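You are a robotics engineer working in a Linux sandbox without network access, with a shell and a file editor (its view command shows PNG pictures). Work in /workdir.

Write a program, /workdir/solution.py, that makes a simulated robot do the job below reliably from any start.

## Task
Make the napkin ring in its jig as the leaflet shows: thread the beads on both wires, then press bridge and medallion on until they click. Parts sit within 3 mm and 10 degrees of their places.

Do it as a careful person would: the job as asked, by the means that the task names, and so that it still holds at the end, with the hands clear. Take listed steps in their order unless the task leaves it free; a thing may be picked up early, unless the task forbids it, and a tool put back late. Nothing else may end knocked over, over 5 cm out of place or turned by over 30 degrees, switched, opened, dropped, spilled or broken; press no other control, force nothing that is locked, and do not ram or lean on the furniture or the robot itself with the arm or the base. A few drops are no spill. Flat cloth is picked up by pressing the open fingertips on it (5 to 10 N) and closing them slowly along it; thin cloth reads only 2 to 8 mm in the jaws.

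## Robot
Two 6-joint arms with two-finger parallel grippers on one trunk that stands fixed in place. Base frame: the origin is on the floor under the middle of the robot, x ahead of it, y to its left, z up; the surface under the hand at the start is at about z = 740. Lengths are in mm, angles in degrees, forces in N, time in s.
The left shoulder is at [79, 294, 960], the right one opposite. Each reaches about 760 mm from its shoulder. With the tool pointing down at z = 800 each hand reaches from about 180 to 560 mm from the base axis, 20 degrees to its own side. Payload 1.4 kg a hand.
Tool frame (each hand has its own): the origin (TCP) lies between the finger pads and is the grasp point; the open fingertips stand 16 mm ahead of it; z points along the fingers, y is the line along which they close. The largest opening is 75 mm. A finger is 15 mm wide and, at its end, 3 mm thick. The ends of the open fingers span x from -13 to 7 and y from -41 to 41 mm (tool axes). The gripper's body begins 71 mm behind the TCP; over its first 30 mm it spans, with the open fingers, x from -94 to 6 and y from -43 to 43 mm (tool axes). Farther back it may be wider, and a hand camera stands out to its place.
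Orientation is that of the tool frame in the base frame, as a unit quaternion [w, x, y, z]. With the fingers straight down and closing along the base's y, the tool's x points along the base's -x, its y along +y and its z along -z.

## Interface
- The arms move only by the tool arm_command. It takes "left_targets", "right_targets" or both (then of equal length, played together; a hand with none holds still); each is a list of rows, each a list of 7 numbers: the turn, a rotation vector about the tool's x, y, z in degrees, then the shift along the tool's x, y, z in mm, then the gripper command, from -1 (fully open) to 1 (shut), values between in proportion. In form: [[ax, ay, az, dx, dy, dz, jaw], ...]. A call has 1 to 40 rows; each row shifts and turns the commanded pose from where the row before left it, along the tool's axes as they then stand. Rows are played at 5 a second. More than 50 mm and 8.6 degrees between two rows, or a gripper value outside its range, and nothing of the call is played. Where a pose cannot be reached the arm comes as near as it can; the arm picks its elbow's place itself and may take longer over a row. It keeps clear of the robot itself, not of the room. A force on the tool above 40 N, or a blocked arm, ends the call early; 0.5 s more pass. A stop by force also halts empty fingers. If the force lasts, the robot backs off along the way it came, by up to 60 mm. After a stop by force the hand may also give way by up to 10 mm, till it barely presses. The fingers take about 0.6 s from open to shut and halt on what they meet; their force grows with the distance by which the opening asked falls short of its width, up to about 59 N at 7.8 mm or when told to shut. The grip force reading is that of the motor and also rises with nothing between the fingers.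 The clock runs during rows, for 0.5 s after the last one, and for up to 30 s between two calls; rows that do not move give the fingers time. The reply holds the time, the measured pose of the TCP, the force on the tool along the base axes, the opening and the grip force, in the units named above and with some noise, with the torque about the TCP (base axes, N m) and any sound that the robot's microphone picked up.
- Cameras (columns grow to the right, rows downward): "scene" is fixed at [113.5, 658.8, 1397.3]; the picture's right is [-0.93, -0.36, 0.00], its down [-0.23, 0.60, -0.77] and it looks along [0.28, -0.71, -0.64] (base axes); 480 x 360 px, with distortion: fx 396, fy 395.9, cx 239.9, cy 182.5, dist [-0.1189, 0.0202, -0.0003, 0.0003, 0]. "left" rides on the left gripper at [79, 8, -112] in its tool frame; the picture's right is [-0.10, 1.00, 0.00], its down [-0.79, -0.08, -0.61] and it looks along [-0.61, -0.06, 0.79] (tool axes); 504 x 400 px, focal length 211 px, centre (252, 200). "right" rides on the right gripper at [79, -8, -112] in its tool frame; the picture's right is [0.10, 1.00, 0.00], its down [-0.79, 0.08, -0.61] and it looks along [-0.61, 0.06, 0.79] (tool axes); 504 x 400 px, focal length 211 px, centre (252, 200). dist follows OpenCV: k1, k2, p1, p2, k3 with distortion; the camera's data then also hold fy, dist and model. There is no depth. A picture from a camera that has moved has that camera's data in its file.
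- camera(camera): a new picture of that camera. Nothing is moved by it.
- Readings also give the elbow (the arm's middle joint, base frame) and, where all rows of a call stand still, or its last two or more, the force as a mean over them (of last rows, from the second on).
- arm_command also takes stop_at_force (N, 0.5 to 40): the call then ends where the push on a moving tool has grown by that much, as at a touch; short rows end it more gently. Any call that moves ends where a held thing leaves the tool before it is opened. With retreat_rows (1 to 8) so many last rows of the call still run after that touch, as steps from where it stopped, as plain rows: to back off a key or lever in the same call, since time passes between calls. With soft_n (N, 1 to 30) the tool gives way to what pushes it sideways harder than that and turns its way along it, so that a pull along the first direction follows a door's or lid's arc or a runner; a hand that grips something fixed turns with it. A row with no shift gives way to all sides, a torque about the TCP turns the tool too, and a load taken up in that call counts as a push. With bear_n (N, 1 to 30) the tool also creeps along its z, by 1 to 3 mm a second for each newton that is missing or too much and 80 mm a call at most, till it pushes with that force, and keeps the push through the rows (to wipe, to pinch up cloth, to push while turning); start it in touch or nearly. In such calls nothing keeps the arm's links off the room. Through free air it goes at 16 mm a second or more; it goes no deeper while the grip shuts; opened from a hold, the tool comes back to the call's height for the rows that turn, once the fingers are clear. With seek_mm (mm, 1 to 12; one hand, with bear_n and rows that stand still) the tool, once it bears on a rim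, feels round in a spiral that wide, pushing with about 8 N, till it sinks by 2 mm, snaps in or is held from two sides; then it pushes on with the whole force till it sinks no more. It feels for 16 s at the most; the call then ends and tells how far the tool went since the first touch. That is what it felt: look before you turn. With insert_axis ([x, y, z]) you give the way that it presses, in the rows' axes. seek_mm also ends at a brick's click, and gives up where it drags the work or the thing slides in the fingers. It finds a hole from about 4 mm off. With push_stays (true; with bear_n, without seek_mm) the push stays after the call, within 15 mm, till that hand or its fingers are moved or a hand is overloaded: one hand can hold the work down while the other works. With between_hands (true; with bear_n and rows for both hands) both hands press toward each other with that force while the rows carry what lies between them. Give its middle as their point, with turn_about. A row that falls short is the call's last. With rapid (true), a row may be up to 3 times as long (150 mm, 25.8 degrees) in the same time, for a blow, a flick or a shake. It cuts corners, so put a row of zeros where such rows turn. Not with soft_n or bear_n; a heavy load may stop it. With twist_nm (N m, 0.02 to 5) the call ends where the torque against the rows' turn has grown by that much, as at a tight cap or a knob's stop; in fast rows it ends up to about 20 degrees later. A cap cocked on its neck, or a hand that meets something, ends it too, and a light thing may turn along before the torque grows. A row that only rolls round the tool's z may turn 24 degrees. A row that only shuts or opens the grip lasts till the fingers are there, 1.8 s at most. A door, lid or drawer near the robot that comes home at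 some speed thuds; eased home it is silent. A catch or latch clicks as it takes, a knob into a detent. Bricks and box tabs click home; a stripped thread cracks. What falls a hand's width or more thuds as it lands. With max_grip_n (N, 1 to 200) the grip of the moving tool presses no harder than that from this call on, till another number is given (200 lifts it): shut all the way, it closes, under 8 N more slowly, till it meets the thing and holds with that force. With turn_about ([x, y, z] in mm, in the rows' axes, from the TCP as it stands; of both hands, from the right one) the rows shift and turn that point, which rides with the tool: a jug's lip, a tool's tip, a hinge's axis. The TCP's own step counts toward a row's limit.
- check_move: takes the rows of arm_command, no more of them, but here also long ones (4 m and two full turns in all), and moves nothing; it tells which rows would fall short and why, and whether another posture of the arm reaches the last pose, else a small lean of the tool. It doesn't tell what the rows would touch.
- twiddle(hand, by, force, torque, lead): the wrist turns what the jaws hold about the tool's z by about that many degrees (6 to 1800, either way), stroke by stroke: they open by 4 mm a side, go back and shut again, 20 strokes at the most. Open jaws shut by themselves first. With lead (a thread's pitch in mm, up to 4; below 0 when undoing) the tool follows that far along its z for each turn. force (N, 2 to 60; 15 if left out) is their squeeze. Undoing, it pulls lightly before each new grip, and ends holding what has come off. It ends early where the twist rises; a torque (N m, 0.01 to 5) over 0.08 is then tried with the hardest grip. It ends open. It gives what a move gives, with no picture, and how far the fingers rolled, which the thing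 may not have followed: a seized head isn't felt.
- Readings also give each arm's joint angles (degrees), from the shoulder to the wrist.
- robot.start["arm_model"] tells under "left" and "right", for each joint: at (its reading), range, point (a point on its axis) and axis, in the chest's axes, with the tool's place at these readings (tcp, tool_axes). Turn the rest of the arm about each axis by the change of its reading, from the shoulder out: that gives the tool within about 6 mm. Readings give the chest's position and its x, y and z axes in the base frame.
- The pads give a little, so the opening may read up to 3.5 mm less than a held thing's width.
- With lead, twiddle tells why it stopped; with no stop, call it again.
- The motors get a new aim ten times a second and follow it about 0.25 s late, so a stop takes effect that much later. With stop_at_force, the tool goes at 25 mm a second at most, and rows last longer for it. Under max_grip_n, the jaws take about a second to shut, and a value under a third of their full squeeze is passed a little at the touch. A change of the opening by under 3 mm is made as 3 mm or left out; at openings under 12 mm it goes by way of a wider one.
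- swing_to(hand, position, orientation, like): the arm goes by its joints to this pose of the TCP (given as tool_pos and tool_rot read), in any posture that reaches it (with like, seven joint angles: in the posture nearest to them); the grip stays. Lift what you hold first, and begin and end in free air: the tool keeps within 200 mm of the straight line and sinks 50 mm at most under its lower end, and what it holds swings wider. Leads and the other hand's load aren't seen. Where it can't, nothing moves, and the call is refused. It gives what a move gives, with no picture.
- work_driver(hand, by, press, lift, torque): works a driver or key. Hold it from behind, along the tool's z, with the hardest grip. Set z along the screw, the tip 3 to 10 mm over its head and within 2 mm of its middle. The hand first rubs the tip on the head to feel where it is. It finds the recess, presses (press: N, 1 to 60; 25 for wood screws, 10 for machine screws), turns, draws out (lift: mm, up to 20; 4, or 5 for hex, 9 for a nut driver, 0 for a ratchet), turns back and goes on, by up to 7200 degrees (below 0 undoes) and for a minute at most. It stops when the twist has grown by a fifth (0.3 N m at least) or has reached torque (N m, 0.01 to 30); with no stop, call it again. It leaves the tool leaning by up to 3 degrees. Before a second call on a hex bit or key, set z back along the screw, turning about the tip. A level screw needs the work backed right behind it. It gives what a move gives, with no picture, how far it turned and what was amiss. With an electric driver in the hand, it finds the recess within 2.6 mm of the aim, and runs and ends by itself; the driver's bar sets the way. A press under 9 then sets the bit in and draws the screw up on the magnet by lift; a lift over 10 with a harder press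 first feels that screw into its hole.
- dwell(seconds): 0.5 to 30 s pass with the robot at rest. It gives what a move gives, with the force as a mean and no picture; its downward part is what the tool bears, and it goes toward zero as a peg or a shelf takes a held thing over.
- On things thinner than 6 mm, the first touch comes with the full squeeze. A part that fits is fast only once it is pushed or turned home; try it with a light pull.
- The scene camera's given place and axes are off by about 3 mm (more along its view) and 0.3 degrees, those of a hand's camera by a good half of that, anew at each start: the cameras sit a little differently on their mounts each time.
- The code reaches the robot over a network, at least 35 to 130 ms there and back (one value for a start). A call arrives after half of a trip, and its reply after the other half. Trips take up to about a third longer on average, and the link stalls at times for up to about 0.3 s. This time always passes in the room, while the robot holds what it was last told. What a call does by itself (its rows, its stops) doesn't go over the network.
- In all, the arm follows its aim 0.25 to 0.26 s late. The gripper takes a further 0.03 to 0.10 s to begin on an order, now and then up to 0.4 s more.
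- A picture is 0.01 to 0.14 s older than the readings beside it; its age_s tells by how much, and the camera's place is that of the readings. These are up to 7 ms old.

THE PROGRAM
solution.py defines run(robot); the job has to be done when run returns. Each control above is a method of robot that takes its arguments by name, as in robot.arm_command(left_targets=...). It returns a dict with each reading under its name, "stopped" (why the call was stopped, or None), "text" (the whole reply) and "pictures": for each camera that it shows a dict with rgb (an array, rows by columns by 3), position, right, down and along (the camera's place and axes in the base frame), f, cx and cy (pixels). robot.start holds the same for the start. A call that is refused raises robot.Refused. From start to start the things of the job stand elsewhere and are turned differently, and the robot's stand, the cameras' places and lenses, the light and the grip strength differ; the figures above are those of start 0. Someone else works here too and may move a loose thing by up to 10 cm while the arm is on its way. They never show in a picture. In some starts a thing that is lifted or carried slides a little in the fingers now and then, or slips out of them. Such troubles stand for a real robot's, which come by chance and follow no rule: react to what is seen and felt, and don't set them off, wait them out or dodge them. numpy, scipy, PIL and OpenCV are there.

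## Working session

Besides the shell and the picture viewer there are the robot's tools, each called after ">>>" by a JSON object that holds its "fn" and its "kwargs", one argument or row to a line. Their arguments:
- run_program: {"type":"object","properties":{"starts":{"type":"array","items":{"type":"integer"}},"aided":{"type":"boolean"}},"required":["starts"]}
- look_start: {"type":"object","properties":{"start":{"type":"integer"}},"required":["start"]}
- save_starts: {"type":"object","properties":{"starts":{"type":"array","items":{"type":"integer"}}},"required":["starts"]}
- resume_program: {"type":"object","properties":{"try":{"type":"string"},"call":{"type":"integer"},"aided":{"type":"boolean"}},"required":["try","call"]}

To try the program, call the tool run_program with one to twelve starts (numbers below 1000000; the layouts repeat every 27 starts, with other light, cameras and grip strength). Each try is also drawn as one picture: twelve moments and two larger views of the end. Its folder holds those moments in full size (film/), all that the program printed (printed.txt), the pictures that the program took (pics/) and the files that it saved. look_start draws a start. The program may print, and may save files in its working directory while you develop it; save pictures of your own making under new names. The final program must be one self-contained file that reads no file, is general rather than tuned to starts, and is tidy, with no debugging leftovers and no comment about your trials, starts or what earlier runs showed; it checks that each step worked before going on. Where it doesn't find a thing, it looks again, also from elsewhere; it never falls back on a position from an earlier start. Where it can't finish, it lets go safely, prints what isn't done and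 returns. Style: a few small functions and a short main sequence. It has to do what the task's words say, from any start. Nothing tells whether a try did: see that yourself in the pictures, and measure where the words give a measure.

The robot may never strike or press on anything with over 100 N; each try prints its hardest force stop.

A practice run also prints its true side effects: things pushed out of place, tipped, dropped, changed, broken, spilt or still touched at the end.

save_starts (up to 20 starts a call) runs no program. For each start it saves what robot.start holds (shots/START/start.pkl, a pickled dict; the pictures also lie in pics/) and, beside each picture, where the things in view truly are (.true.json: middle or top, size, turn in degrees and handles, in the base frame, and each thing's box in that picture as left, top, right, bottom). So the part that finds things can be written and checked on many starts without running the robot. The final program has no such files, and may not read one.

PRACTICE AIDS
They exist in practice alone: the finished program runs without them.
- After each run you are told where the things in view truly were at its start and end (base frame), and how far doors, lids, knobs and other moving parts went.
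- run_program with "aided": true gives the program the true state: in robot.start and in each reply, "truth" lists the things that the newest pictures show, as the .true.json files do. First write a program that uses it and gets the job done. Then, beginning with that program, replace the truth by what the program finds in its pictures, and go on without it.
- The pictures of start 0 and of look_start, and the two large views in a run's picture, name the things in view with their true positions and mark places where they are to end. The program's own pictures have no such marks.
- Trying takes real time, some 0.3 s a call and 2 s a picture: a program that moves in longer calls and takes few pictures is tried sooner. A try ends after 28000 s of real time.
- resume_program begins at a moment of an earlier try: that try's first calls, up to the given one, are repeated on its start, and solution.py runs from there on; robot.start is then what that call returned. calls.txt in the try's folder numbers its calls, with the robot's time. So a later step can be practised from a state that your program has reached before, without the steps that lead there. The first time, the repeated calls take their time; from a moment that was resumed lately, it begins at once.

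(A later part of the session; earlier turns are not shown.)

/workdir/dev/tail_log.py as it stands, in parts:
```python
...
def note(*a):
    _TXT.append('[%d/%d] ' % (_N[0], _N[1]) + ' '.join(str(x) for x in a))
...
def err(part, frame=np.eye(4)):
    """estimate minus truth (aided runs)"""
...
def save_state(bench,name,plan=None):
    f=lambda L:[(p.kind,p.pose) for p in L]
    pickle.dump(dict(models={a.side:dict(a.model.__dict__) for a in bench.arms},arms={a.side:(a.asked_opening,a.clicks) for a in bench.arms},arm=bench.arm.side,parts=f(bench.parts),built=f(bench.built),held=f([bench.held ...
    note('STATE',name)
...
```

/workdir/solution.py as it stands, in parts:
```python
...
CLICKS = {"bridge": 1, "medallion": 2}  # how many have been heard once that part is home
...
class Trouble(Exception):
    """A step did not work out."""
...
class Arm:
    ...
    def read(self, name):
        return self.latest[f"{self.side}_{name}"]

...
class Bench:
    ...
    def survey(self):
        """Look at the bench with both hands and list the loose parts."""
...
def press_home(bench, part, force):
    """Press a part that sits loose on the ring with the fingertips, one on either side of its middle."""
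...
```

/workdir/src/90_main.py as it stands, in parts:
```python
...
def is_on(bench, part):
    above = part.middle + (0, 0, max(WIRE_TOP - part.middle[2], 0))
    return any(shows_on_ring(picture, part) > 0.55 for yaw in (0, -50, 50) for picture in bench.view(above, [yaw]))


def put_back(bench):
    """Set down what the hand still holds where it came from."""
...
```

```bash
cd /workdir; cat src/20_kin.py src/25_hand.py src/30_picture.py; cat dev/mk.sh dev/tail_log.py dev/lib.py dev/x4.py; cat /tmp/g.sh /tmp/n.sh
```

```text
# ---------------------------------------------------------------- the arms' kinematics

SHOULDER, UPPER_ARM, FOREARM, WRIST, ELBOW_BEND = 20.0, 264.0, 252.25, 74.0, 13.76
WRIST_IN_TOOL = np.array([-44.0, 0.0, -166.3])
JOINT_LOW = np.array([-140.0, -80.0, 27.0, -83.0, -84.0, -115.0])
JOINT_HIGH = np.array([140.0, 113.0, 168.0, 85.0, 84.0, 115.0])


def links(q):
    """Shoulder, elbow, both wrist joints and tool, from the foot of the arm."""
    shoulder = turn("z", q[0]) @ shift(x=SHOULDER) @ turn("y", q[1])
    elbow = shoulder @ shift(z=UPPER_ARM) @ turn("y", q[2] - ELBOW_BEND)
    wrist = elbow @ shift(z=FOREARM) @ turn("y", q[3] + ELBOW_BEND)
    hand = wrist @ shift(z=WRIST) @ turn("x", q[4]) @ turn("z", q[5])
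    return [shoulder, elbow, wrist, hand, hand @ shift(*-WRIST_IN_TOOL)]


def solve_joints(tool):
    """The joints that put the tool, or each of many, there; the elbow is straight if it is too far."""
    axes = tool[..., :3, :3]
    x, y, z = np.moveaxis(tool[..., :3, 3] + axes @ WRIST_IN_TOOL, -1, 0)
    swing = np.arctan2(y, x)
    c, s = np.cos(swing)[..., None], np.sin(swing)[..., None]
    ahead, aside = c * axes[..., 0, :] + s * axes[..., 1, :], c * axes[..., 1, :] - s * axes[..., 0, :]
    pitch = np.arctan2(ahead[..., 2], axes[..., 2, 2]) % (2 * np.pi)
    out, up = np.hypot(x, y) - SHOULDER - WRIST * np.sin(pitch), z - WRIST * np.cos(pitch)
    bend = np.arccos(np.clip((out ** 2 + up ** 2 - UPPER_ARM ** 2 - FOREARM ** 2) / (2 * UPPER_ARM * FOREARM), -1, 1))
    lift = np.arctan2(out, up) - np.arctan2(FOREARM * np.sin(bend), UPPER_ARM + FOREARM * np.cos(bend))
    joints = np.stack([swing, lift, bend, pitch - lift - bend, -np.arcsin(np.clip(aside[..., 2], -1, 1)),
                       np.arctan2(aside[..., 0], aside[..., 1])], -1)
    return np.degrees(joints) + [0, 0, ELBOW_BEND, -ELBOW_BEND, 0, 0]
# ---------------------------------------------------------------- the hand's shape (tool frame)

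FULL_OPENING = 75.0
FINGER_FRONT = 6.5
FINGER = [(16, -7, 2.7), (1, -20, 5.4), (-12, -32, 8.0), (-41, -57, 20.0), (-60, -94, 27.0),
          (-72, -94, 27.0)]  # z, back, thick
PALM = (-94.0, 8.0, -48.0, 48.0, -150.0, -64.0)
WRIST_BOX = (-86.0, -2.0, -42.0, 42.0, -230.0, -150.0)
CAMERA_BOX = (-16.0, 16.0, -16.0, 16.0, -28.0, 2.0)  # in the camera's axes
STALK_FOOT = (0.0, 0.0, -140.0)
FINGER_OUTLINE = [  # as the hand's camera sees it: x, y beyond the pad, z; and which way is out
    ([(6.5, 1.8, 16), (6.5, 4.6, 1), (6.5, 6.9, -12), (6.5, 19.1, -41)], (0, 1, 0)),
    ([(6.5, 0, 15.5), (-5.1, 0, 15.5), (-17.9, 0, 1), (-31.9, 0, -21)], (-0.3, -1, 0.3))]


def corners(x0, x1, y0, y1, z0, z1):
    return np.array(list(itertools.product((x0, x1), (y0, y1), (z0, z1))), float)


def hand_hulls(opening):
    """Corners of convex pieces that make up both fingers and the palm."""
    hulls = [corners(*PALM)]
    for side in (-1, 1):
        rings = [corners(back, FINGER_FRONT, side * opening / 2, side * (opening / 2 + thick), z, z)
                 for z, back, thick in FINGER]
        hulls += [np.r_[a, b] for a, b in zip(rings, rings[1:])]
    return hulls


def box_points(box, spacing):
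    axes = [np.linspace(low, high, int((high - low) / spacing) + 2) for low, high in zip(box[::2], box[1::2])]
    points = np.unique(list(itertools.product(*axes)), axis=0)
    return points[((points == box[::2]) | (points == box[1::2])).any(1)]


@functools.lru_cache(maxsize=None)
def finger_points(opening, lowest, highest, spacing):
    """Points on both fingers between two heights."""
    heights, backs, thicks = np.array(FINGER[::-1]).T
    return np.concatenate([
        box_points((np.interp(z, heights, backs), FINGER_FRONT, opening / 2,
                    opening / 2 + np.interp(z, heights, thicks), z, z), spacing) * (1, side, 1)
        for z in np.linspace(lowest, highest, int((highest - lowest) / spacing) + 2) for side in (-1, 1)])


def finger_edges(opening):
    rows = []
    for side, (line, out) in itertools.product((-1, 1), FINGER_OUTLINE):
        points = (np.array(line) + (0, opening / 2, 0)) * (1, side, 1)
        rows += [edge(a, b, np.multiply(out, (1, side, 1)), 1, 2.5) for a, b in zip(points, points[1:])]
    return np.concatenate(rows)
# ---------------------------------------------------------------- pictures

class Picture:
    """A hand camera's picture. Its pose and what the hand hides are set by the arm."""

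    def __init__(self, shot):
        self.rgb = cv2.GaussianBlur(shot["rgb"].astype(np.float32), (0, 0), 0.6)
        self.log = np.log(self.rgb + 8)
        self.light = self.rgb[..., 0] + self.rgb[..., 1]
        self.focal = shot["f"]
        self.middle = np.array([shot["cx"], shot["cy"]]) - 0.5
        self.size = np.array(self.light.shape[::-1])
        self.hidden = np.zeros(self.light.shape, np.uint8)
        self.pose = np.eye(4)

    @property
    def eye(self):
        return self.pose[:3, 3]

    def depth(self, points):
        return (points - self.eye) @ self.pose[:3, 2]

    def project(self, points):
        local = (points - self.eye) @ self.pose[:3, :3]
        return local[..., :2] / np.maximum(local[..., 2:], 1.0) * self.focal + self.middle

    def at(self, image, points):
        return sample(image, self.project(points))

    def shows(self, points):
        pixels = self.project(points)
        inside = ((pixels > 3) & (pixels < self.size - 4)).all(-1) & (self.depth(points) > 20)
        return inside & (sample(self.hidden, pixels) == 0)

    def hide(self, corners, margin=2):
        ahead = corners[self.depth(corners) > 5]
        if len(ahead) > 2:
            hull = cv2.convexHull(np.round(self.project(ahead)).astype(np.int32))
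            cv2.fillConvexPoly(self.hidden, hull, 1)
            cv2.polylines(self.hidden, [hull], True, 1, 2 * margin + 1)

    def sort_colours(self):
        """Measure colours against the table's wood, and how far each pixel looks like a part."""
        table = grid(np.arange(-210, 150, 10), np.arange(-250, 250, 10))
        table = table[self.shows(table) & (level_at(table[..., 0], table[..., 1]) == 0)]
        wood = np.median(self.at(self.log, table) if len(table) > 30 else self.log[self.hidden == 0], 0)
        self.red, green, blue = np.moveaxis(self.log - wood, 2, 0)
        self.cool = blue - self.red
        self.brass = green - self.red - 0.42 * self.cool
        self.odd = np.minimum(np.hypot(self.cool, 4 * self.brass), 0.8)
        greenish, bluish = ramp(self.brass, 0.18, 0.24), ramp(self.cool, 0.7, 0.85)
        self.like = {
            "white": ramp(self.cool, 0.25, 0.4) * (1 - bluish) * (1 - greenish) * ramp(self.red, -0.6, -0.3),
            "blue": bluish * (1 - ramp(self.brass, -0.08, -0.02)),
            "gold": ramp(self.brass, 0.05, 0.09) * (1 - greenish) * (1 - ramp(self.cool, 0.45, 0.6)),
            "green": greenish * ramp(self.cool, 0.3, 0.45)}

    def misses(self, points, found, across, centre, reach):
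        """How far edges miss, the slopes of that for a motion about centre, and their weights."""
        pixels = self.project(points)
        miss = np.sum((found - pixels) * across, 1)
        normal = np.c_[across, -np.sum((pixels - self.middle) * across, 1) / self.focal]
        normal = normal @ self.pose[:3, :3].T * self.focal / self.depth(points)[:, None]
        slopes = np.c_[normal, np.radians(np.cross(points - centre, normal))]
        return miss, slopes, (1 + (miss / max(0.3, reach / 8)) ** 2) ** -1.5 / 0.6 ** 2


def sample(image, pixels):
    flat = np.asarray(pixels, np.float32).reshape(-1, 2)
    padded = np.zeros((len(flat) // 512 + 1, 512, 2), np.float32)
    padded.reshape(-1, 2)[:len(flat)] = flat
    values = cv2.remap(image, padded, None, cv2.INTER_LINEAR, borderMode=cv2.BORDER_REPLICATE)
    return values.reshape(-1, *image.shape[2:])[:len(flat)].reshape(pixels.shape[:-1] + image.shape[2:])


def peaks(score):
    """Place (between the columns) and height of each row's highest peak; 0 at its ends."""
    k = score[:, 1:-1].argmax(1) + 1
    before, top, after = (score[np.arange(len(k)), k + i] for i in (-1, 0, 1))
    place = k + np.clip((before - after) / (2 * (before - 2 * top + after) - 1e-9), -1, 1)
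    return place, top * (top >= np.maximum(before, after))


def edge(start, end, outward, kind, spacing=4.0):
    """Rows of point, direction, outward and kind (1 or -1: brighter or darker out; 0: a wire)."""
    start, end = np.array(start, float), np.array(end, float)
    count = max(2, int(norm(end - start) / spacing))
    points = start + (end - start) * (np.arange(count)[:, None] + 0.5) / count
    return np.c_[points, np.tile([*unit(end - start), *outward, kind], (count, 1))]


def match_edges(picture, edges, reach):
    """Where the picture has the edges: their points, the pixels found and the normals."""
    edges = edges[picture.shows(edges[:, :3])]
    points, kind = edges[:, :3], edges[:, 9:]
    pixels = picture.project(points)
    along = unit(picture.project(points + edges[:, 3:6]) - pixels)
    across = along[:, ::-1] * [1, -1]
    across *= np.sign(np.sum((picture.project(points + edges[:, 6:9]) - pixels) * across, 1))[:, None]
    steps = np.arange(-reach - 3, reach + 3.1, 0.5)
    strip = pixels[:, None] + across[:, None] * steps[:, None] + np.multiply.outer([-1.5, 0, 1.5], along)[:, :, None]
    light = sample(picture.light, strip).mean(0)
    yellow = sample(picture.log[..., 1] - picture.log[..., 2], strip).mean(0)
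    slope = kind * (light[:, 8:-4] - light[:, 4:-8]) / (light.mean(1, keepdims=True) + 20)
    ridge = (yellow[:, 5:-7] + yellow[:, 6:-6] + yellow[:, 7:-5]) / 3 - (yellow[:, 12:] + yellow[:, :-12]) / 2
    place, strength = peaks(np.where(kind == 0, ridge, slope))
    found = pixels + across * (0.5 * place - reach)[:, None]
    good = strength > 0.05
    return points[good], found[good], across[good], len(edges)


def fit_camera(picture, start, edges_from, spread, reaches, step=np.zeros(6)):
    """Move the camera from start, which is known within spread, till the edges match.

    Returns the share of the edges that match, the step taken and the spread that is left.
    """
    picture.pose, left, share = motion(step, start[:3, 3]) @ start, spread, 0.0
    for reach in reaches:
        points, found, across, count = match_edges(picture, edges_from(picture.eye), reach)
        if len(points) < 12:
            break
        for _ in range(3):
            miss, slopes, weights = picture.misses(points, found, across, picture.eye, reach)
            left = inv(inv(spread) + slopes.T * weights @ slopes)
            step = left @ (slopes.T * weights @ (slopes @ step - miss))
            picture.pose = motion(step, start[:3, 3]) @ start
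        share = np.sum(abs(miss) < 0.5) / max(count, 40)
    return share, step, left


def jig_edges(eye):
    """The edges of jig, boards and frame as they look from there."""
    rows = []
    for box in [JIG, *BOARDS]:
        x0, x1, y0, y1, top = box
        for a, b, out in [((x0, y0), (x0, y1), (-1, 0, 0)), ((x1, y0), (x1, y1), (1, 0, 0)),
                          ((x0, y0), (x1, y0), (0, -1, 0)), ((x0, y1), (x1, y1), (0, 1, 0))]:
            facing = (eye - (*a, 0)) @ out
            if box is not JIG:
                rows.append(edge((*a, top - BOARD_CHAMFER), (*b, top - BOARD_CHAMFER), out, -1))
            elif facing < 0:
                rows.append(edge((*a, top), (*b, top), out, 1))
            elif facing * top / norm(eye - (*a, 0)) ** 2 > 0.015:
                rows += [edge((*a, 0), (*b, 0), out, 1), edge((*a, top), (*b, top), out, -1)]
    for y in WIRE_Y:
        out = unit(np.cross(eye - (0, y, 0), UP))
        rows.append(edge((0, y, JIG[4] + 6), (0, y, WIRE_TOP - 3), out, 0))
    return np.concatenate(rows)


def jig_guesses(picture):
    """Camera steps that lay the dark jig and the light boards on their places, best first."""
    cell, start = 3.0, picture.pose
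    plane = grid(np.arange(-90, 91) * cell, np.arange(-130, 131) * cell, 10.0)
    level = level_at(plane[..., 0], plane[..., 1])
    pattern = np.where(level == JIG[4], -1.0, 0.4 * (level > 0)).astype(np.float32)
    pattern = cv2.GaussianBlur(pattern, (0, 0), 1) - cv2.GaussianBlur(pattern, (0, 0), 6)
    guesses = []
    for tilt in itertools.product((-4, 0, 4), (-4, 0, 4), (-6, -2, 2, 6)):
        picture.pose = motion(np.r_[0, 0, 0, tilt], start[:3, 3]) @ start
        seen = picture.shows(plane).astype(np.float32)
        tones = picture.at(picture.log[..., 0], plane) * seen
        around = cv2.GaussianBlur(tones, (0, 0), 6) / (cv2.GaussianBlur(seen, (0, 0), 6) + 1e-3)
        score = cv2.matchTemplate(np.clip(tones - around, -0.4, 0.4) * seen, pattern[42:-42, 56:-56], cv2.TM_CCORR)
        i, j = np.unravel_index(score.argmax(), score.shape)
        guesses.append((score.max(), np.r_[(42 - i) * cell, (56 - j) * cell, 0, tilt]))
    picture.pose = start
    return [step for _, step in sorted(guesses, key=lambda guess: -guess[0])[:6]]
#!/bin/bash
# usage: dev/mk.sh [dev main file]   (no argument: final program; "log": final main with logging)
cd /workdir
python - "$@" <<'P'
import sys,glob
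t='\n\n'.join(open(f).read().strip('\n')+'\n' for f in sorted(glob.glob('src/*.py')))
open('dev/lib.py','w').write(t)
if len(sys.argv)>1:
    t+=open('dev/tail_log.py').read()
    for f in sys.argv[1:]:
        if f!='log': t+='\n'+open(f).read()
open('solution.py','w').write(t)
P


# ================= dev only
import pickle, traceback, builtins, time as _time
np.set_printoptions(precision=2, suppress=True, linewidth=220)
_LOG = []
_TXT = []
def note(*a):
    _TXT.append('[%d/%d] ' % (_N[0], _N[1]) + ' '.join(str(x) for x in a))
_N = [0, 0]
class Proxy:
    def __init__(s, robot):
        s._r = robot; s.start = robot.start; s.Refused = robot.Refused; s.truth = robot.start.get('truth')
        _LOG.append(('start', {}, {k: v for k, v in robot.start.items()}))
    def __getattr__(s, name):
        f = getattr(s._r, name)
        def call(**k):
            r = f(**k); d = {a: b for a, b in r.items() if a != 'pictures'}
            _N[1] += 1
            if name == 'camera':
                d['pictures'] = {c: {a: b for a, b in p.items() if a != 'rgb'} for c, p in r['pictures'].items()}; s.truth = r.get('truth')
            else:
                _N[0] += 1
                if r.get('stopped') or 'heard' in r['text']: note(name, 'STOP', r.get('stopped'), [l for l in r['text'].split('\n') if 'heard' in l])
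            _LOG.append((name, k, d)); return r
        return call
def run(robot):
    try: main(Proxy(robot))
    except Exception: note(traceback.format_exc()); print(traceback.format_exc()[-600:])
    pickle.dump(_LOG, open('log.pkl', 'wb')); open('notes.txt', 'w').write('\n'.join(_TXT) + '\n')
_KIND={'white bead':'white','blue bead':'blue','gold bead':'gold','green bead':'green','brass bridge':'bridge','jar medallion':'medallion'}
_FR=[]
def err(part, frame=np.eye(4)):
    """estimate minus truth (aided runs)"""
    T=[d['truth'] for n,k,d in _LOG if d.get('truth') and n in('camera','start')]
< truncated lines 299-1416 >
...."""
        for _ in range(3):
            for part in [part for part in self.parts if part.kind == kind][:1]:
                self.use(min(self.arms, key=lambda arm: norm(arm.model.true_foot()[:2, 3] - part.middle[:2])
                             - 40 * (arm is self.arm)))
                views = self.view(part.middle, (-50, 50))
                if views and confirm(part, views):
                    if kind in BEADS and not is_upright(part):
                        views += self.view(part.middle, (100, 0, -100))
                        fit_any(part, views)
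                    return part
            self.survey()
        raise Trouble(f"no {kind} was found")


# ---------------------------------------------------------------- taking and putting down

def pick(bench, part, plan):
    """Take the part; afterwards bench.held is the part with its pose in the tool's frame."""
    arm = plan.arm
    bench.use(arm)
    arm.grip(plan.opening)
    bench.travel(shift(z=32) @ part.pose @ plan.pick)
    picture = bench.look()
    ray = unit(part.middle - picture.eye)  # one picture tells little along this
    doubt = block_diag(inv(np.diag([0.1, 0.1, 1.5]) + 4 * np.outer(ray, ray)), 1e-4, 1e-4, 9 if part.kind == "bridge" else 1e-4)
    before = part.middle.copy()
    share = fit_part(part, [picture], doubt)[0]
    note('pregrasp', round(share, 2), part.middle - before, err(part))
    edge_on = part.kind == "medallion" and angle(part.pose[:3, 2], -ray) > 72
    if share < 0.3 and not edge_on:
        raise Trouble(f"the {part.kind} is no longer where it was")
    tool = part.pose @ plan.pick
    arm.line(shift(z=14) @ tool)
    arm.settle((0, 0, 0), tool[:3, 3] + 14 * UP, 1.0)
    if not lower(arm, (0, 0, 0), tool[:3, 3], 5):
        raise Trouble(f"the fingers met something at the {part.kind}")
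    miss = arm.settle((0, 0, 0), tool[:3, 3], 1.3, 0.7)
    bench.look()
    arm.grip(0, max_grip_n=200 if part.kind == "medallion" else LIGHT_GRIP)
    note('grasp', miss, arm.read('opening'), arm.read('ft_force'))
    bench.parts.remove(part)
    bench.held, bench.taken_at, planned = part, arm.tool, inv(plan.grip)
    part.pose = pose(apply(inv(arm.tool), part.middle) * (1, 0, 1) + planned[:3, 3] * (0, 1, 0), planned[:3, :3])
    check_hold(bench, plan)
    arm.nudge(UP * 20)
    check_hold(bench, plan)


def lower(arm, point, target, stride):
    """Lower that point of the tool to the target, keeping it over it; False if it stays behind."""
    lag = 0.0
    while lag < 6:
        miss = target - apply(arm.tool, point)
        if miss[2] > -0.8:
            return True
        drop = min(stride, -miss[2] + 0.5)
        if not arm.nudge(miss * (0.6, 0.6, 0) - drop * UP, stop_at_force=14):
            return False
        lag = max(lag + drop - ((target - apply(arm.tool, point))[2] - miss[2]), 0)
    return False


def check_hold(bench, plan):
    if not -4.5 < bench.arm.read("opening") - plan.width < 1.5:
        raise Trouble(f"the {bench.held.kind} is not in the fingers as it should be")


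def hold_at(bench, goal):
    """The tool's pose that puts the held part there."""
    return goal @ inv(bench.held.pose)


def let_go(bench, opening):
    """Open, and draw the fingers straight back till they are clear of the part."""
    part, arm, start = bench.held, bench.arm, bench.arm.tool
    part.pose, bench.held = start @ part.pose, None
    arm.grip(opening)
    note('opened', apply(inv(start), arm.tool[:3, 3]))
    arm.settle((0, 0, 0), start[:3, 3], 3, 3)
    for tilt in (0, 0, 4, 8, 12):
        sideways = unit(np.cross(UP, start[:3, 2]))
        arm.line(motion(np.r_[0, 0, 0, tilt * sideways], start[:3, 3]) @ start @ shift(z=-BACK_OFF), 7)
        if apply(inv(start), arm.tool[:3, 3])[2] < 4 - BACK_OFF:
            break
    note('backed', apply(inv(start), arm.tool[:3, 3]))
    return part


def put_down(bench, tool, opening):
    bench.travel(shift(z=15) @ tool)
    bench.look()
    lower(bench.arm, (0, 0, 0), tool[:3, 3], 5)
    bench.parts.insert(0, let_go(bench, opening))


def free_spots(bench, part):
    """A few places on the bare table in front of the jig with the most room round them."""
    spots = grid(np.arange(-170, -60, 10), np.arange(-150, 151, 10)).reshape(-1, 3)
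    ground = bench.ground(part)
    room = cv2.distanceTransform((ground.maps[1] == 0).astype(np.uint8), cv2.DIST_L2, 5)
    room = np.minimum(room[tuple((spots[:, :2] + ground.HALF).astype(int).T)], 60.0)
    chosen = []
    while len(chosen) < 4 and room.max() > (20 if part.kind in BEADS else 40):
        chosen.append(spots[room.argmax()])
        room[norm(spots - chosen[-1], axis=1) < 60] = 0
    return chosen


def resting_goals(bench, part):
    """Where to put the part down for a better grip, and what each pose leaves to be done."""
    if part.kind in BEADS:
        turns = [(turn("z", yaw) @ turn("y", tilt + flip), abs(tilt) / 8 + 3 * (abs(tilt) > 22))
                 for yaw in range(0, 360, 15) for tilt in range(-90, 90, 10) for flip in (0, 180)]
    elif part.kind == "bridge":
        turns = [(turn("z", yaw) @ turn("x", roll), 0) for yaw in range(0, 360, 15) for roll in (90, -90, 0)]
    else:
        turns = [(turn("z", yaw), abs(yaw) / 30) for yaw in range(-180, 180, 10)]
    points = np.concatenate(part.pieces)
    spots, goals = free_spots(bench, part), []
    for turned, cost in turns:
        height = 1 - apply(turned, points)[:, 2].min()
        goals += [(shift(x, y, height) @ turned, cost) for x, y, _ in spots]
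    if not goals:
        raise Trouble("there is no room on the table")
    return [np.array(column) for column in zip(*goals)]


def choose_plan(bench, part, goals, costs, patience):
    """The plan for the part, and whether it leads to a goal rather than to a place for a new grip."""
    direct = Plan(np.inf)
    if part.kind not in BEADS or is_upright(part):
        direct = plan_move(bench, part, goals, costs, 20 if part.kind == "bridge" else 14)
    if direct.cost > patience:
        detour = plan_move(bench, part, *resting_goals(bench, part), 12)
        if detour.cost + patience < direct.cost:
            return detour, False
    if direct.cost == np.inf:
        raise Trouble(f"the {part.kind} cannot be reached")
    return direct, True


def fetch(bench, kind, goals, costs):
    """Take a part of that kind so that it can be brought to one of the goals; regrip it where needed."""
    for patience in (4.5, 6, 9, 12, 20):
        part = bench.inspect(kind)
        note('inspected', kind, part.middle, part.pose[:3, 2], err(part))
        plan, direct = choose_plan(bench, part, goals, costs, patience)
        note('plan' if direct else 'REGRIP', round(plan.cost, 1), show(part, plan))
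        pick(bench, part, plan)
        if direct:
            return plan
        put_down(bench, hold_at(bench, plan.place), plan.release)
    raise Trouble(f"no fitting grip on the {kind} was found")


# ---------------------------------------------------------------- putting parts on

TRIES = [(0, 0), (-1, 0), (1, 0), (-2, 0), (2, 0), (-0.5, 1), (-0.5, -1), (0.5, 1), (0.5, -1), (-3, 0), (3, 0),
         (-1.5, 1), (-1.5, -1), (1.5, 1), (1.5, -1), (0, 2), (0, -2)]  # steps along and across the line of sight
FINGERTIP = np.array([6.0, 0.0, 16.0])  # between the lowest corners of fingers that lean forward


def look_again(bench):
    """Find the hand anew, as a load or its end has bent the arm."""
    bench.arm.model.doubt_more()
    picture = bench.look()
    note('  look', round(bench.arm.model.share, 2), *([apply(bench.arm.tool, bench.held.middle), err(bench.held, bench.arm.tool)] if bench.held else [apply(bench.arm.tool, FINGERTIP)]), truth('frame'))
    return picture


def slip_on(bench, plan, touch, depth, give):
    """Lower the held part below the height where a miss would stop it, till the arm gives way; else try beside."""
    arm, middle, clicks = bench.arm, bench.held.middle, bench.arm.clicks
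    above = hold_at(bench, shift(z=touch + 10 - plan.place[2, 3]) @ plan.place)
    bench.travel(above)
    for along, across in TRIES:
        check_hold(bench, plan)
        sight = heading(plan.place[:3, 3] - look_again(bench).eye)
        goal = shift(*apply(turn("z", sight), (1.8 * along, 1.6 * across, 0))) @ above
        arm.before_load()
        lag, start = 0.0, arm.tool
        for _ in range(40):
            lag = max(lag + arm.steer(middle, goal, 2.0), 0)
            height = apply(arm.tool, middle)[2] - touch
            if arm.clicks > clicks or height < -depth - 3:
                return
            if lag > give + 4.5 * (height > 3):
                break
        look_again(bench)
        if apply(arm.tool, middle)[2] < touch - depth:
            return
        note('MISS', along, across)
        arm.ease(shift(z=above[2, 3] - start[2, 3]) @ start)
    raise Trouble(f"the {bench.held.kind} did not go on")


def press(bench, point, goal, clicks, force):
    """Press harder and harder till so many clicks are heard, keeping the ring upright; then ease off."""
    arm = bench.arm
    for count in range(80):
        sunk = apply(goal, point)[2] - apply(arm.tool, point)[2]
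        if arm.clicks >= clicks or arm.read("ft_force")[2] > force or sunk > 9:
            break
        arm.steer(point, goal, 1.5)
        if count % 3 == 2:
            look_again(bench)
    note('pressed', arm.clicks, 'of', clicks, count, arm.read('ft_force'), sunk)
    arm.ease(goal)
    look_again(bench)
    for _ in range(2):
        arm.steer(point, goal, 0)


def press_home(bench, part, force):
    """Press a part that sits loose on the ring with the fingertips, one on either side of its middle."""
    top = part.middle[2] + 4.5 * (part.kind == "bridge")
    ways = list(itertools.product(range(-15, 16, 5), range(5, 40, 5)))
    tools = np.array([shift(z=top) @ pointing(yaw, pitch) @ shift(*-FINGERTIP) for yaw, pitch in ways])
    costs = np.array([strain(arm, tools) + [pitch / 15 + abs(yaw) / 20 for yaw, pitch in ways] + (arm is not bench.arm) for arm in bench.arms])
    side, way = np.unravel_index(costs.argmin(), costs.shape)
    note('FINGER', side, ways[way], costs.min())
    bench.use(bench.arms[side])
    bench.look_from(shift(z=40) @ tools[way])
    bench.arm.grip(14, max_grip_n=200)
    bench.arm.line(shift(z=13) @ tools[way])
    look_again(bench)
    bench.arm.before_load()
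    press(bench, FINGERTIP, tools[way], CLICKS[part.kind], force)
    bench.arm.nudge(20 * UP)


def thread_bead(bench, bead):
    half, (_, y, seat) = BEADS[bead.kind][1], bead.middle
    goals = shift(0, y, WIRE_TOP + half) @ spins("z", range(0, 360, 10))
    plan = fetch(bench, bead.kind, goals, np.zeros(len(goals)))
    slip_on(bench, plan, WIRE_TOP + half, 3, 3.5)
    lower(bench.arm, bench.held.middle, np.array([0, y, seat + 8]), 25)
    let_go(bench, plan.release)


def put_bridge_on(bench, bridge):
    rolls = np.array([0, 4, -4, 8, -8])
    goals = np.concatenate([bridge.pose @ turn("z", yaw) @ spins("x", rolls) for yaw in (0, 180)])
    plan = fetch(bench, "bridge", goals, np.tile((rolls / 6) ** 2, 2))
    save_state(bench, 'bridge_held', plan)
    slip_on(bench, plan, BRIDGE_SEAT + 7, 3.5, 5 + 9 * (1 - hold_at(bench, plan.place)[2, 2] ** 2))
    bench.arm.ease(bench.arm.tool)
    let_go(bench, plan.release)


def put_medallion_on(bench, medallion):
    plan = fetch(bench, "medallion", medallion.pose[None], np.zeros(1))
    save_state(bench, 'medallion_held', plan)
    slip_on(bench, plan, MEDALLION_SEAT + 5.5, 2.2, 4.5)
    press(bench, bench.held.middle, hold_at(bench, plan.place), CLICKS["medallion"], 30)
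    let_go(bench, plan.release)


# ---------------------------------------------------------------- the job

def ring_parts():
    """The parts in their places, in the leaflet's order."""
    parts, floor = [], WIRE_FOOT
    for colour in BEAD_ORDER:
        parts += [Part(colour, shift(0, y, floor + BEADS[colour][1])) for y in WIRE_Y]
        floor += 2 * BEADS[colour][1]
    return parts + [Part("bridge", shift(z=BRIDGE_SEAT) @ turn("z", 90)), Part("medallion", shift(z=MEDALLION_SEAT))]


def shows_on_ring(picture, part):
    """How well the picture shows the part in its place."""
    if part.kind in BEADS:
        aside = unit(np.cross(picture.eye - part.middle, UP))
        spots = [part.middle + y * aside + z * UP for y in (-5, -3.5, 3.5, 5) for z in (-1, 1, 3)]
        note('   colours', {c: picture.at(picture.like[c], np.array(spots)).mean().round(2).item() for c in BEADS})
        return picture.at(picture.like[part.kind], np.array(spots)).mean()
    seen = Part(part.kind, part.pose)
    share = fit_part(seen, [picture], [2, 2, 2, 2, 2, 2], (5, 3, 2))[0]
    note('   seen', share, seen.middle, err(seen), truth('frame'))
    return share


def is_on(bench, part):
    above = part.middle + (0, 0, max(WIRE_TOP - part.middle[2], 0))
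    return any(shows_on_ring(picture, part) > 0.55 for yaw in (0, -50, 50) for picture in bench.view(above, [yaw]))


def put_back(bench):
    """Set down what the hand still holds where it came from."""
    if bench.held:
        bench.arm.grip(0)
        if bench.arm.read("opening") > 4:
            put_down(bench, bench.taken_at, bench.arm.read("opening") + 12)
    bench.held = None


def build_in(bench, part):
    """Bring the part onto the ring; after a mishap look over the bench and try again."""
    for _ in range(6):
        try:
            {"bridge": put_bridge_on, "medallion": put_medallion_on}.get(part.kind, thread_bead)(bench, part)
        except Trouble as trouble:
            note('TROUBLE', trouble)
            print(f"Trying again: {trouble}.")
            put_back(bench)
        if is_on(bench, part):
            break
        note('NOT ON')
        bench.survey()
    else:
        raise Trouble(f"the {part.kind} could not be put on")
    bench.built.append(part)
    save_state(bench, 'built%d' % len(bench.built))
    for force in (30, 35, 35):
        if bench.arm.clicks < CLICKS.get(part.kind, 0):
            press_home(bench, part, force)
    note('BUILT', part.kind, err(part))


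def main(robot):
    bench, parts = Bench(robot), ring_parts()
    for bench.arm in bench.arms:
        bench.park()
    bench.survey()
    for part in parts:
        build_in(bench, part)
    bench.park()
import os
def main(robot):
    spec=open('/workdir/dev/resume.txt').read().strip()
    bench=load_state(robot,spec)
    if bench.arm.clicks==0 and len(bench.built)>=9: press_home(bench,bench.built[8])
    for part in ring_parts()[len(bench.built):]:
        build_in(bench, part)
    bench.park()
#!/bin/bash
# digest of runs: g.sh pattern
for d in /workdir/runs/$1; do echo "== $d $(tail -1 $d/calls.txt)"; grep -E "${2:-TROUBLE|MISS|REGRIP|pressed|STOP [^N]|Error|thud|seen}" $d/notes.txt | cut -c1-${3:-170}; done
#!/bin/bash
# show notes of the newest run(s)
d=$(ls -d /workdir/runs/* | tail -1); cut -c1-${2:-300} $d/notes.txt | tail -${1:-40}; echo $d; tail -1 $d/calls.txt
```

```bash
cd /workdir; sed -n 30,80p dev/tail_log.py; nproc; python - <<'P'
import re
p='src/90_main.py'
s=open(p).read()
a=s.index('def build_in'); b=s.index('def main')
s=s[:a]+'''def snap_home(bench, part):
    """Press the part till it has clicked; False if it has come off the ring."""
    for force in (30, 35, 35, 38):
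        if bench.arm.clicks >= CLICKS.get(part.kind, 0):
            return True
        press_home(bench, part, force)
        if bench.arm.clicks < CLICKS[part.kind] and not is_on(bench, part):
            return False
    if bench.arm.clicks < CLICKS[part.kind]:
        raise Trouble(f"the {part.kind} did not click")
    return True


def build_in(bench, part):
    """Bring the part onto the ring; after a mishap look over the bench and try again."""
    put_on = {"bridge": put_bridge_on, "medallion": put_medallion_on}.get(part.kind, thread_bead)
    for _ in range(6):
        try:
            put_on(bench, part)
        except Trouble as trouble:
            note('TROUBLE', trouble)
            print(f"Trying again: {trouble}.")
            put_back(bench)
        if is_on(bench, part):
            bench.built.append(part)
            save_state(bench, 'built%d' % len(bench.built))
            if snap_home(bench, part):
                note('BUILT', part.kind, err(part))
                return
            bench.built.pop()
        note('NOT ON')
        bench.survey()
    raise Trouble(f"the {part.kind} could not be put on")


'''+s[b:]
open(p,'w').write(s)
P
dev/mk.sh log; python -c "import ast;ast.parse(open('solution.py').read())"
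```

```text
    pickle.dump(_LOG, open('log.pkl', 'wb')); open('notes.txt', 'w').write('\n'.join(_TXT) + '\n')
_KIND={'white bead':'white','blue bead':'blue','gold bead':'gold','green bead':'green','brass bridge':'bridge','jar medallion':'medallion'}
_FR=[]
def err(part, frame=np.eye(4)):
    """estimate minus truth (aided runs)"""
    T=[d['truth'] for n,k,d in _LOG if d.get('truth') and n in('camera','start')]
    if not T: return ''
    if not _FR: _FR.extend([t['centre'] for L in T for t in L if 'frame' in t['name']][:1])
    c=apply(frame@part.pose,{'bridge':(0,0,3),'medallion':(0,0,-6)}.get(part.kind,(0,0,0)))
    L=[(c-(np.array(t['centre'])-[_FR[0][0],_FR[0][1],740]),t['tilt'],t['yaw']) for t in T[-1] if _KIND.get(t['name'])==part.kind]
    if not L: return 'ERR none'
    e,tl,yw=min(L,key=lambda l:norm(l[0]));return 'ERR %s tilt %d yaw %d'%(e.round(1),tl,yw)
def show(part,plan):
    def d(T):
        q=plan.arm.model.joints(T);return 'z%s y%s q%s'%(T[:3,2].round(2),T[:3,1].round(2),q.round().astype(int))
    return '%s w%.1f pad%s pick %s | put %s %s'%(plan.arm.side,plan.width,inv(plan.grip)[:3,3].round(1),d(part.pose@plan.pick),plan.place[:3,3].round(),d(plan.place@plan.grip))

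def save_state(bench,name,plan=None):
    f=lambda L:[(p.kind,p.pose) for p in L]
    pickle.dump(dict(models={a.side:dict(a.model.__dict__) for a in bench.arms},arms={a.side:(a.asked_opening,a.clicks) for a in bench.arms},arm=bench.arm.side,parts=f(bench.parts),built=f(bench.built),held=f([bench.held] if bench.held else []),leaflet=bench.leaflet,taken_at=bench.taken_at,plan=plan and tuple(plan._replace(arm=plan.arm.side))),open(name+'.state','wb'))
    note('STATE',name)
def load_state(robot,path):
    D=pickle.load(open('/workdir/runs/'+path+'.state','rb'));now=robot.start
    robot.start=pickle.load(open('/workdir/shots/1/start.pkl','rb'))
    bench=Bench(robot);robot.start=now;bench.arms[0].latest.update(now)
    for a in bench.arms:
        a.model.__dict__.update(D['models'][a.side]);a.asked_opening,a.latest['clicks']=D['arms'][a.side]
        if a.side==D['arm']: bench.arm=a
    f=lambda L:[Part(k,p) for k,p in L]
    bench.parts,bench.built,bench.leaflet=f(D['parts']),f(D['built']),D['leaflet'];bench.held=(f(D['held'])+[None])[0];bench.taken_at=D.get('taken_at');bench.plan=D.get('plan') and Plan(*D['plan'])._replace(arm=bench.arm)
    return bench
def truth(name):
    T=[d['truth'] for n,k,d in _LOG if d.get('truth') and n in('camera','start')]
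    return [(t['centre'],t['yaw'],t['tilt']) for t in (T[-1] if T else []) if name in t['name']]
2
```

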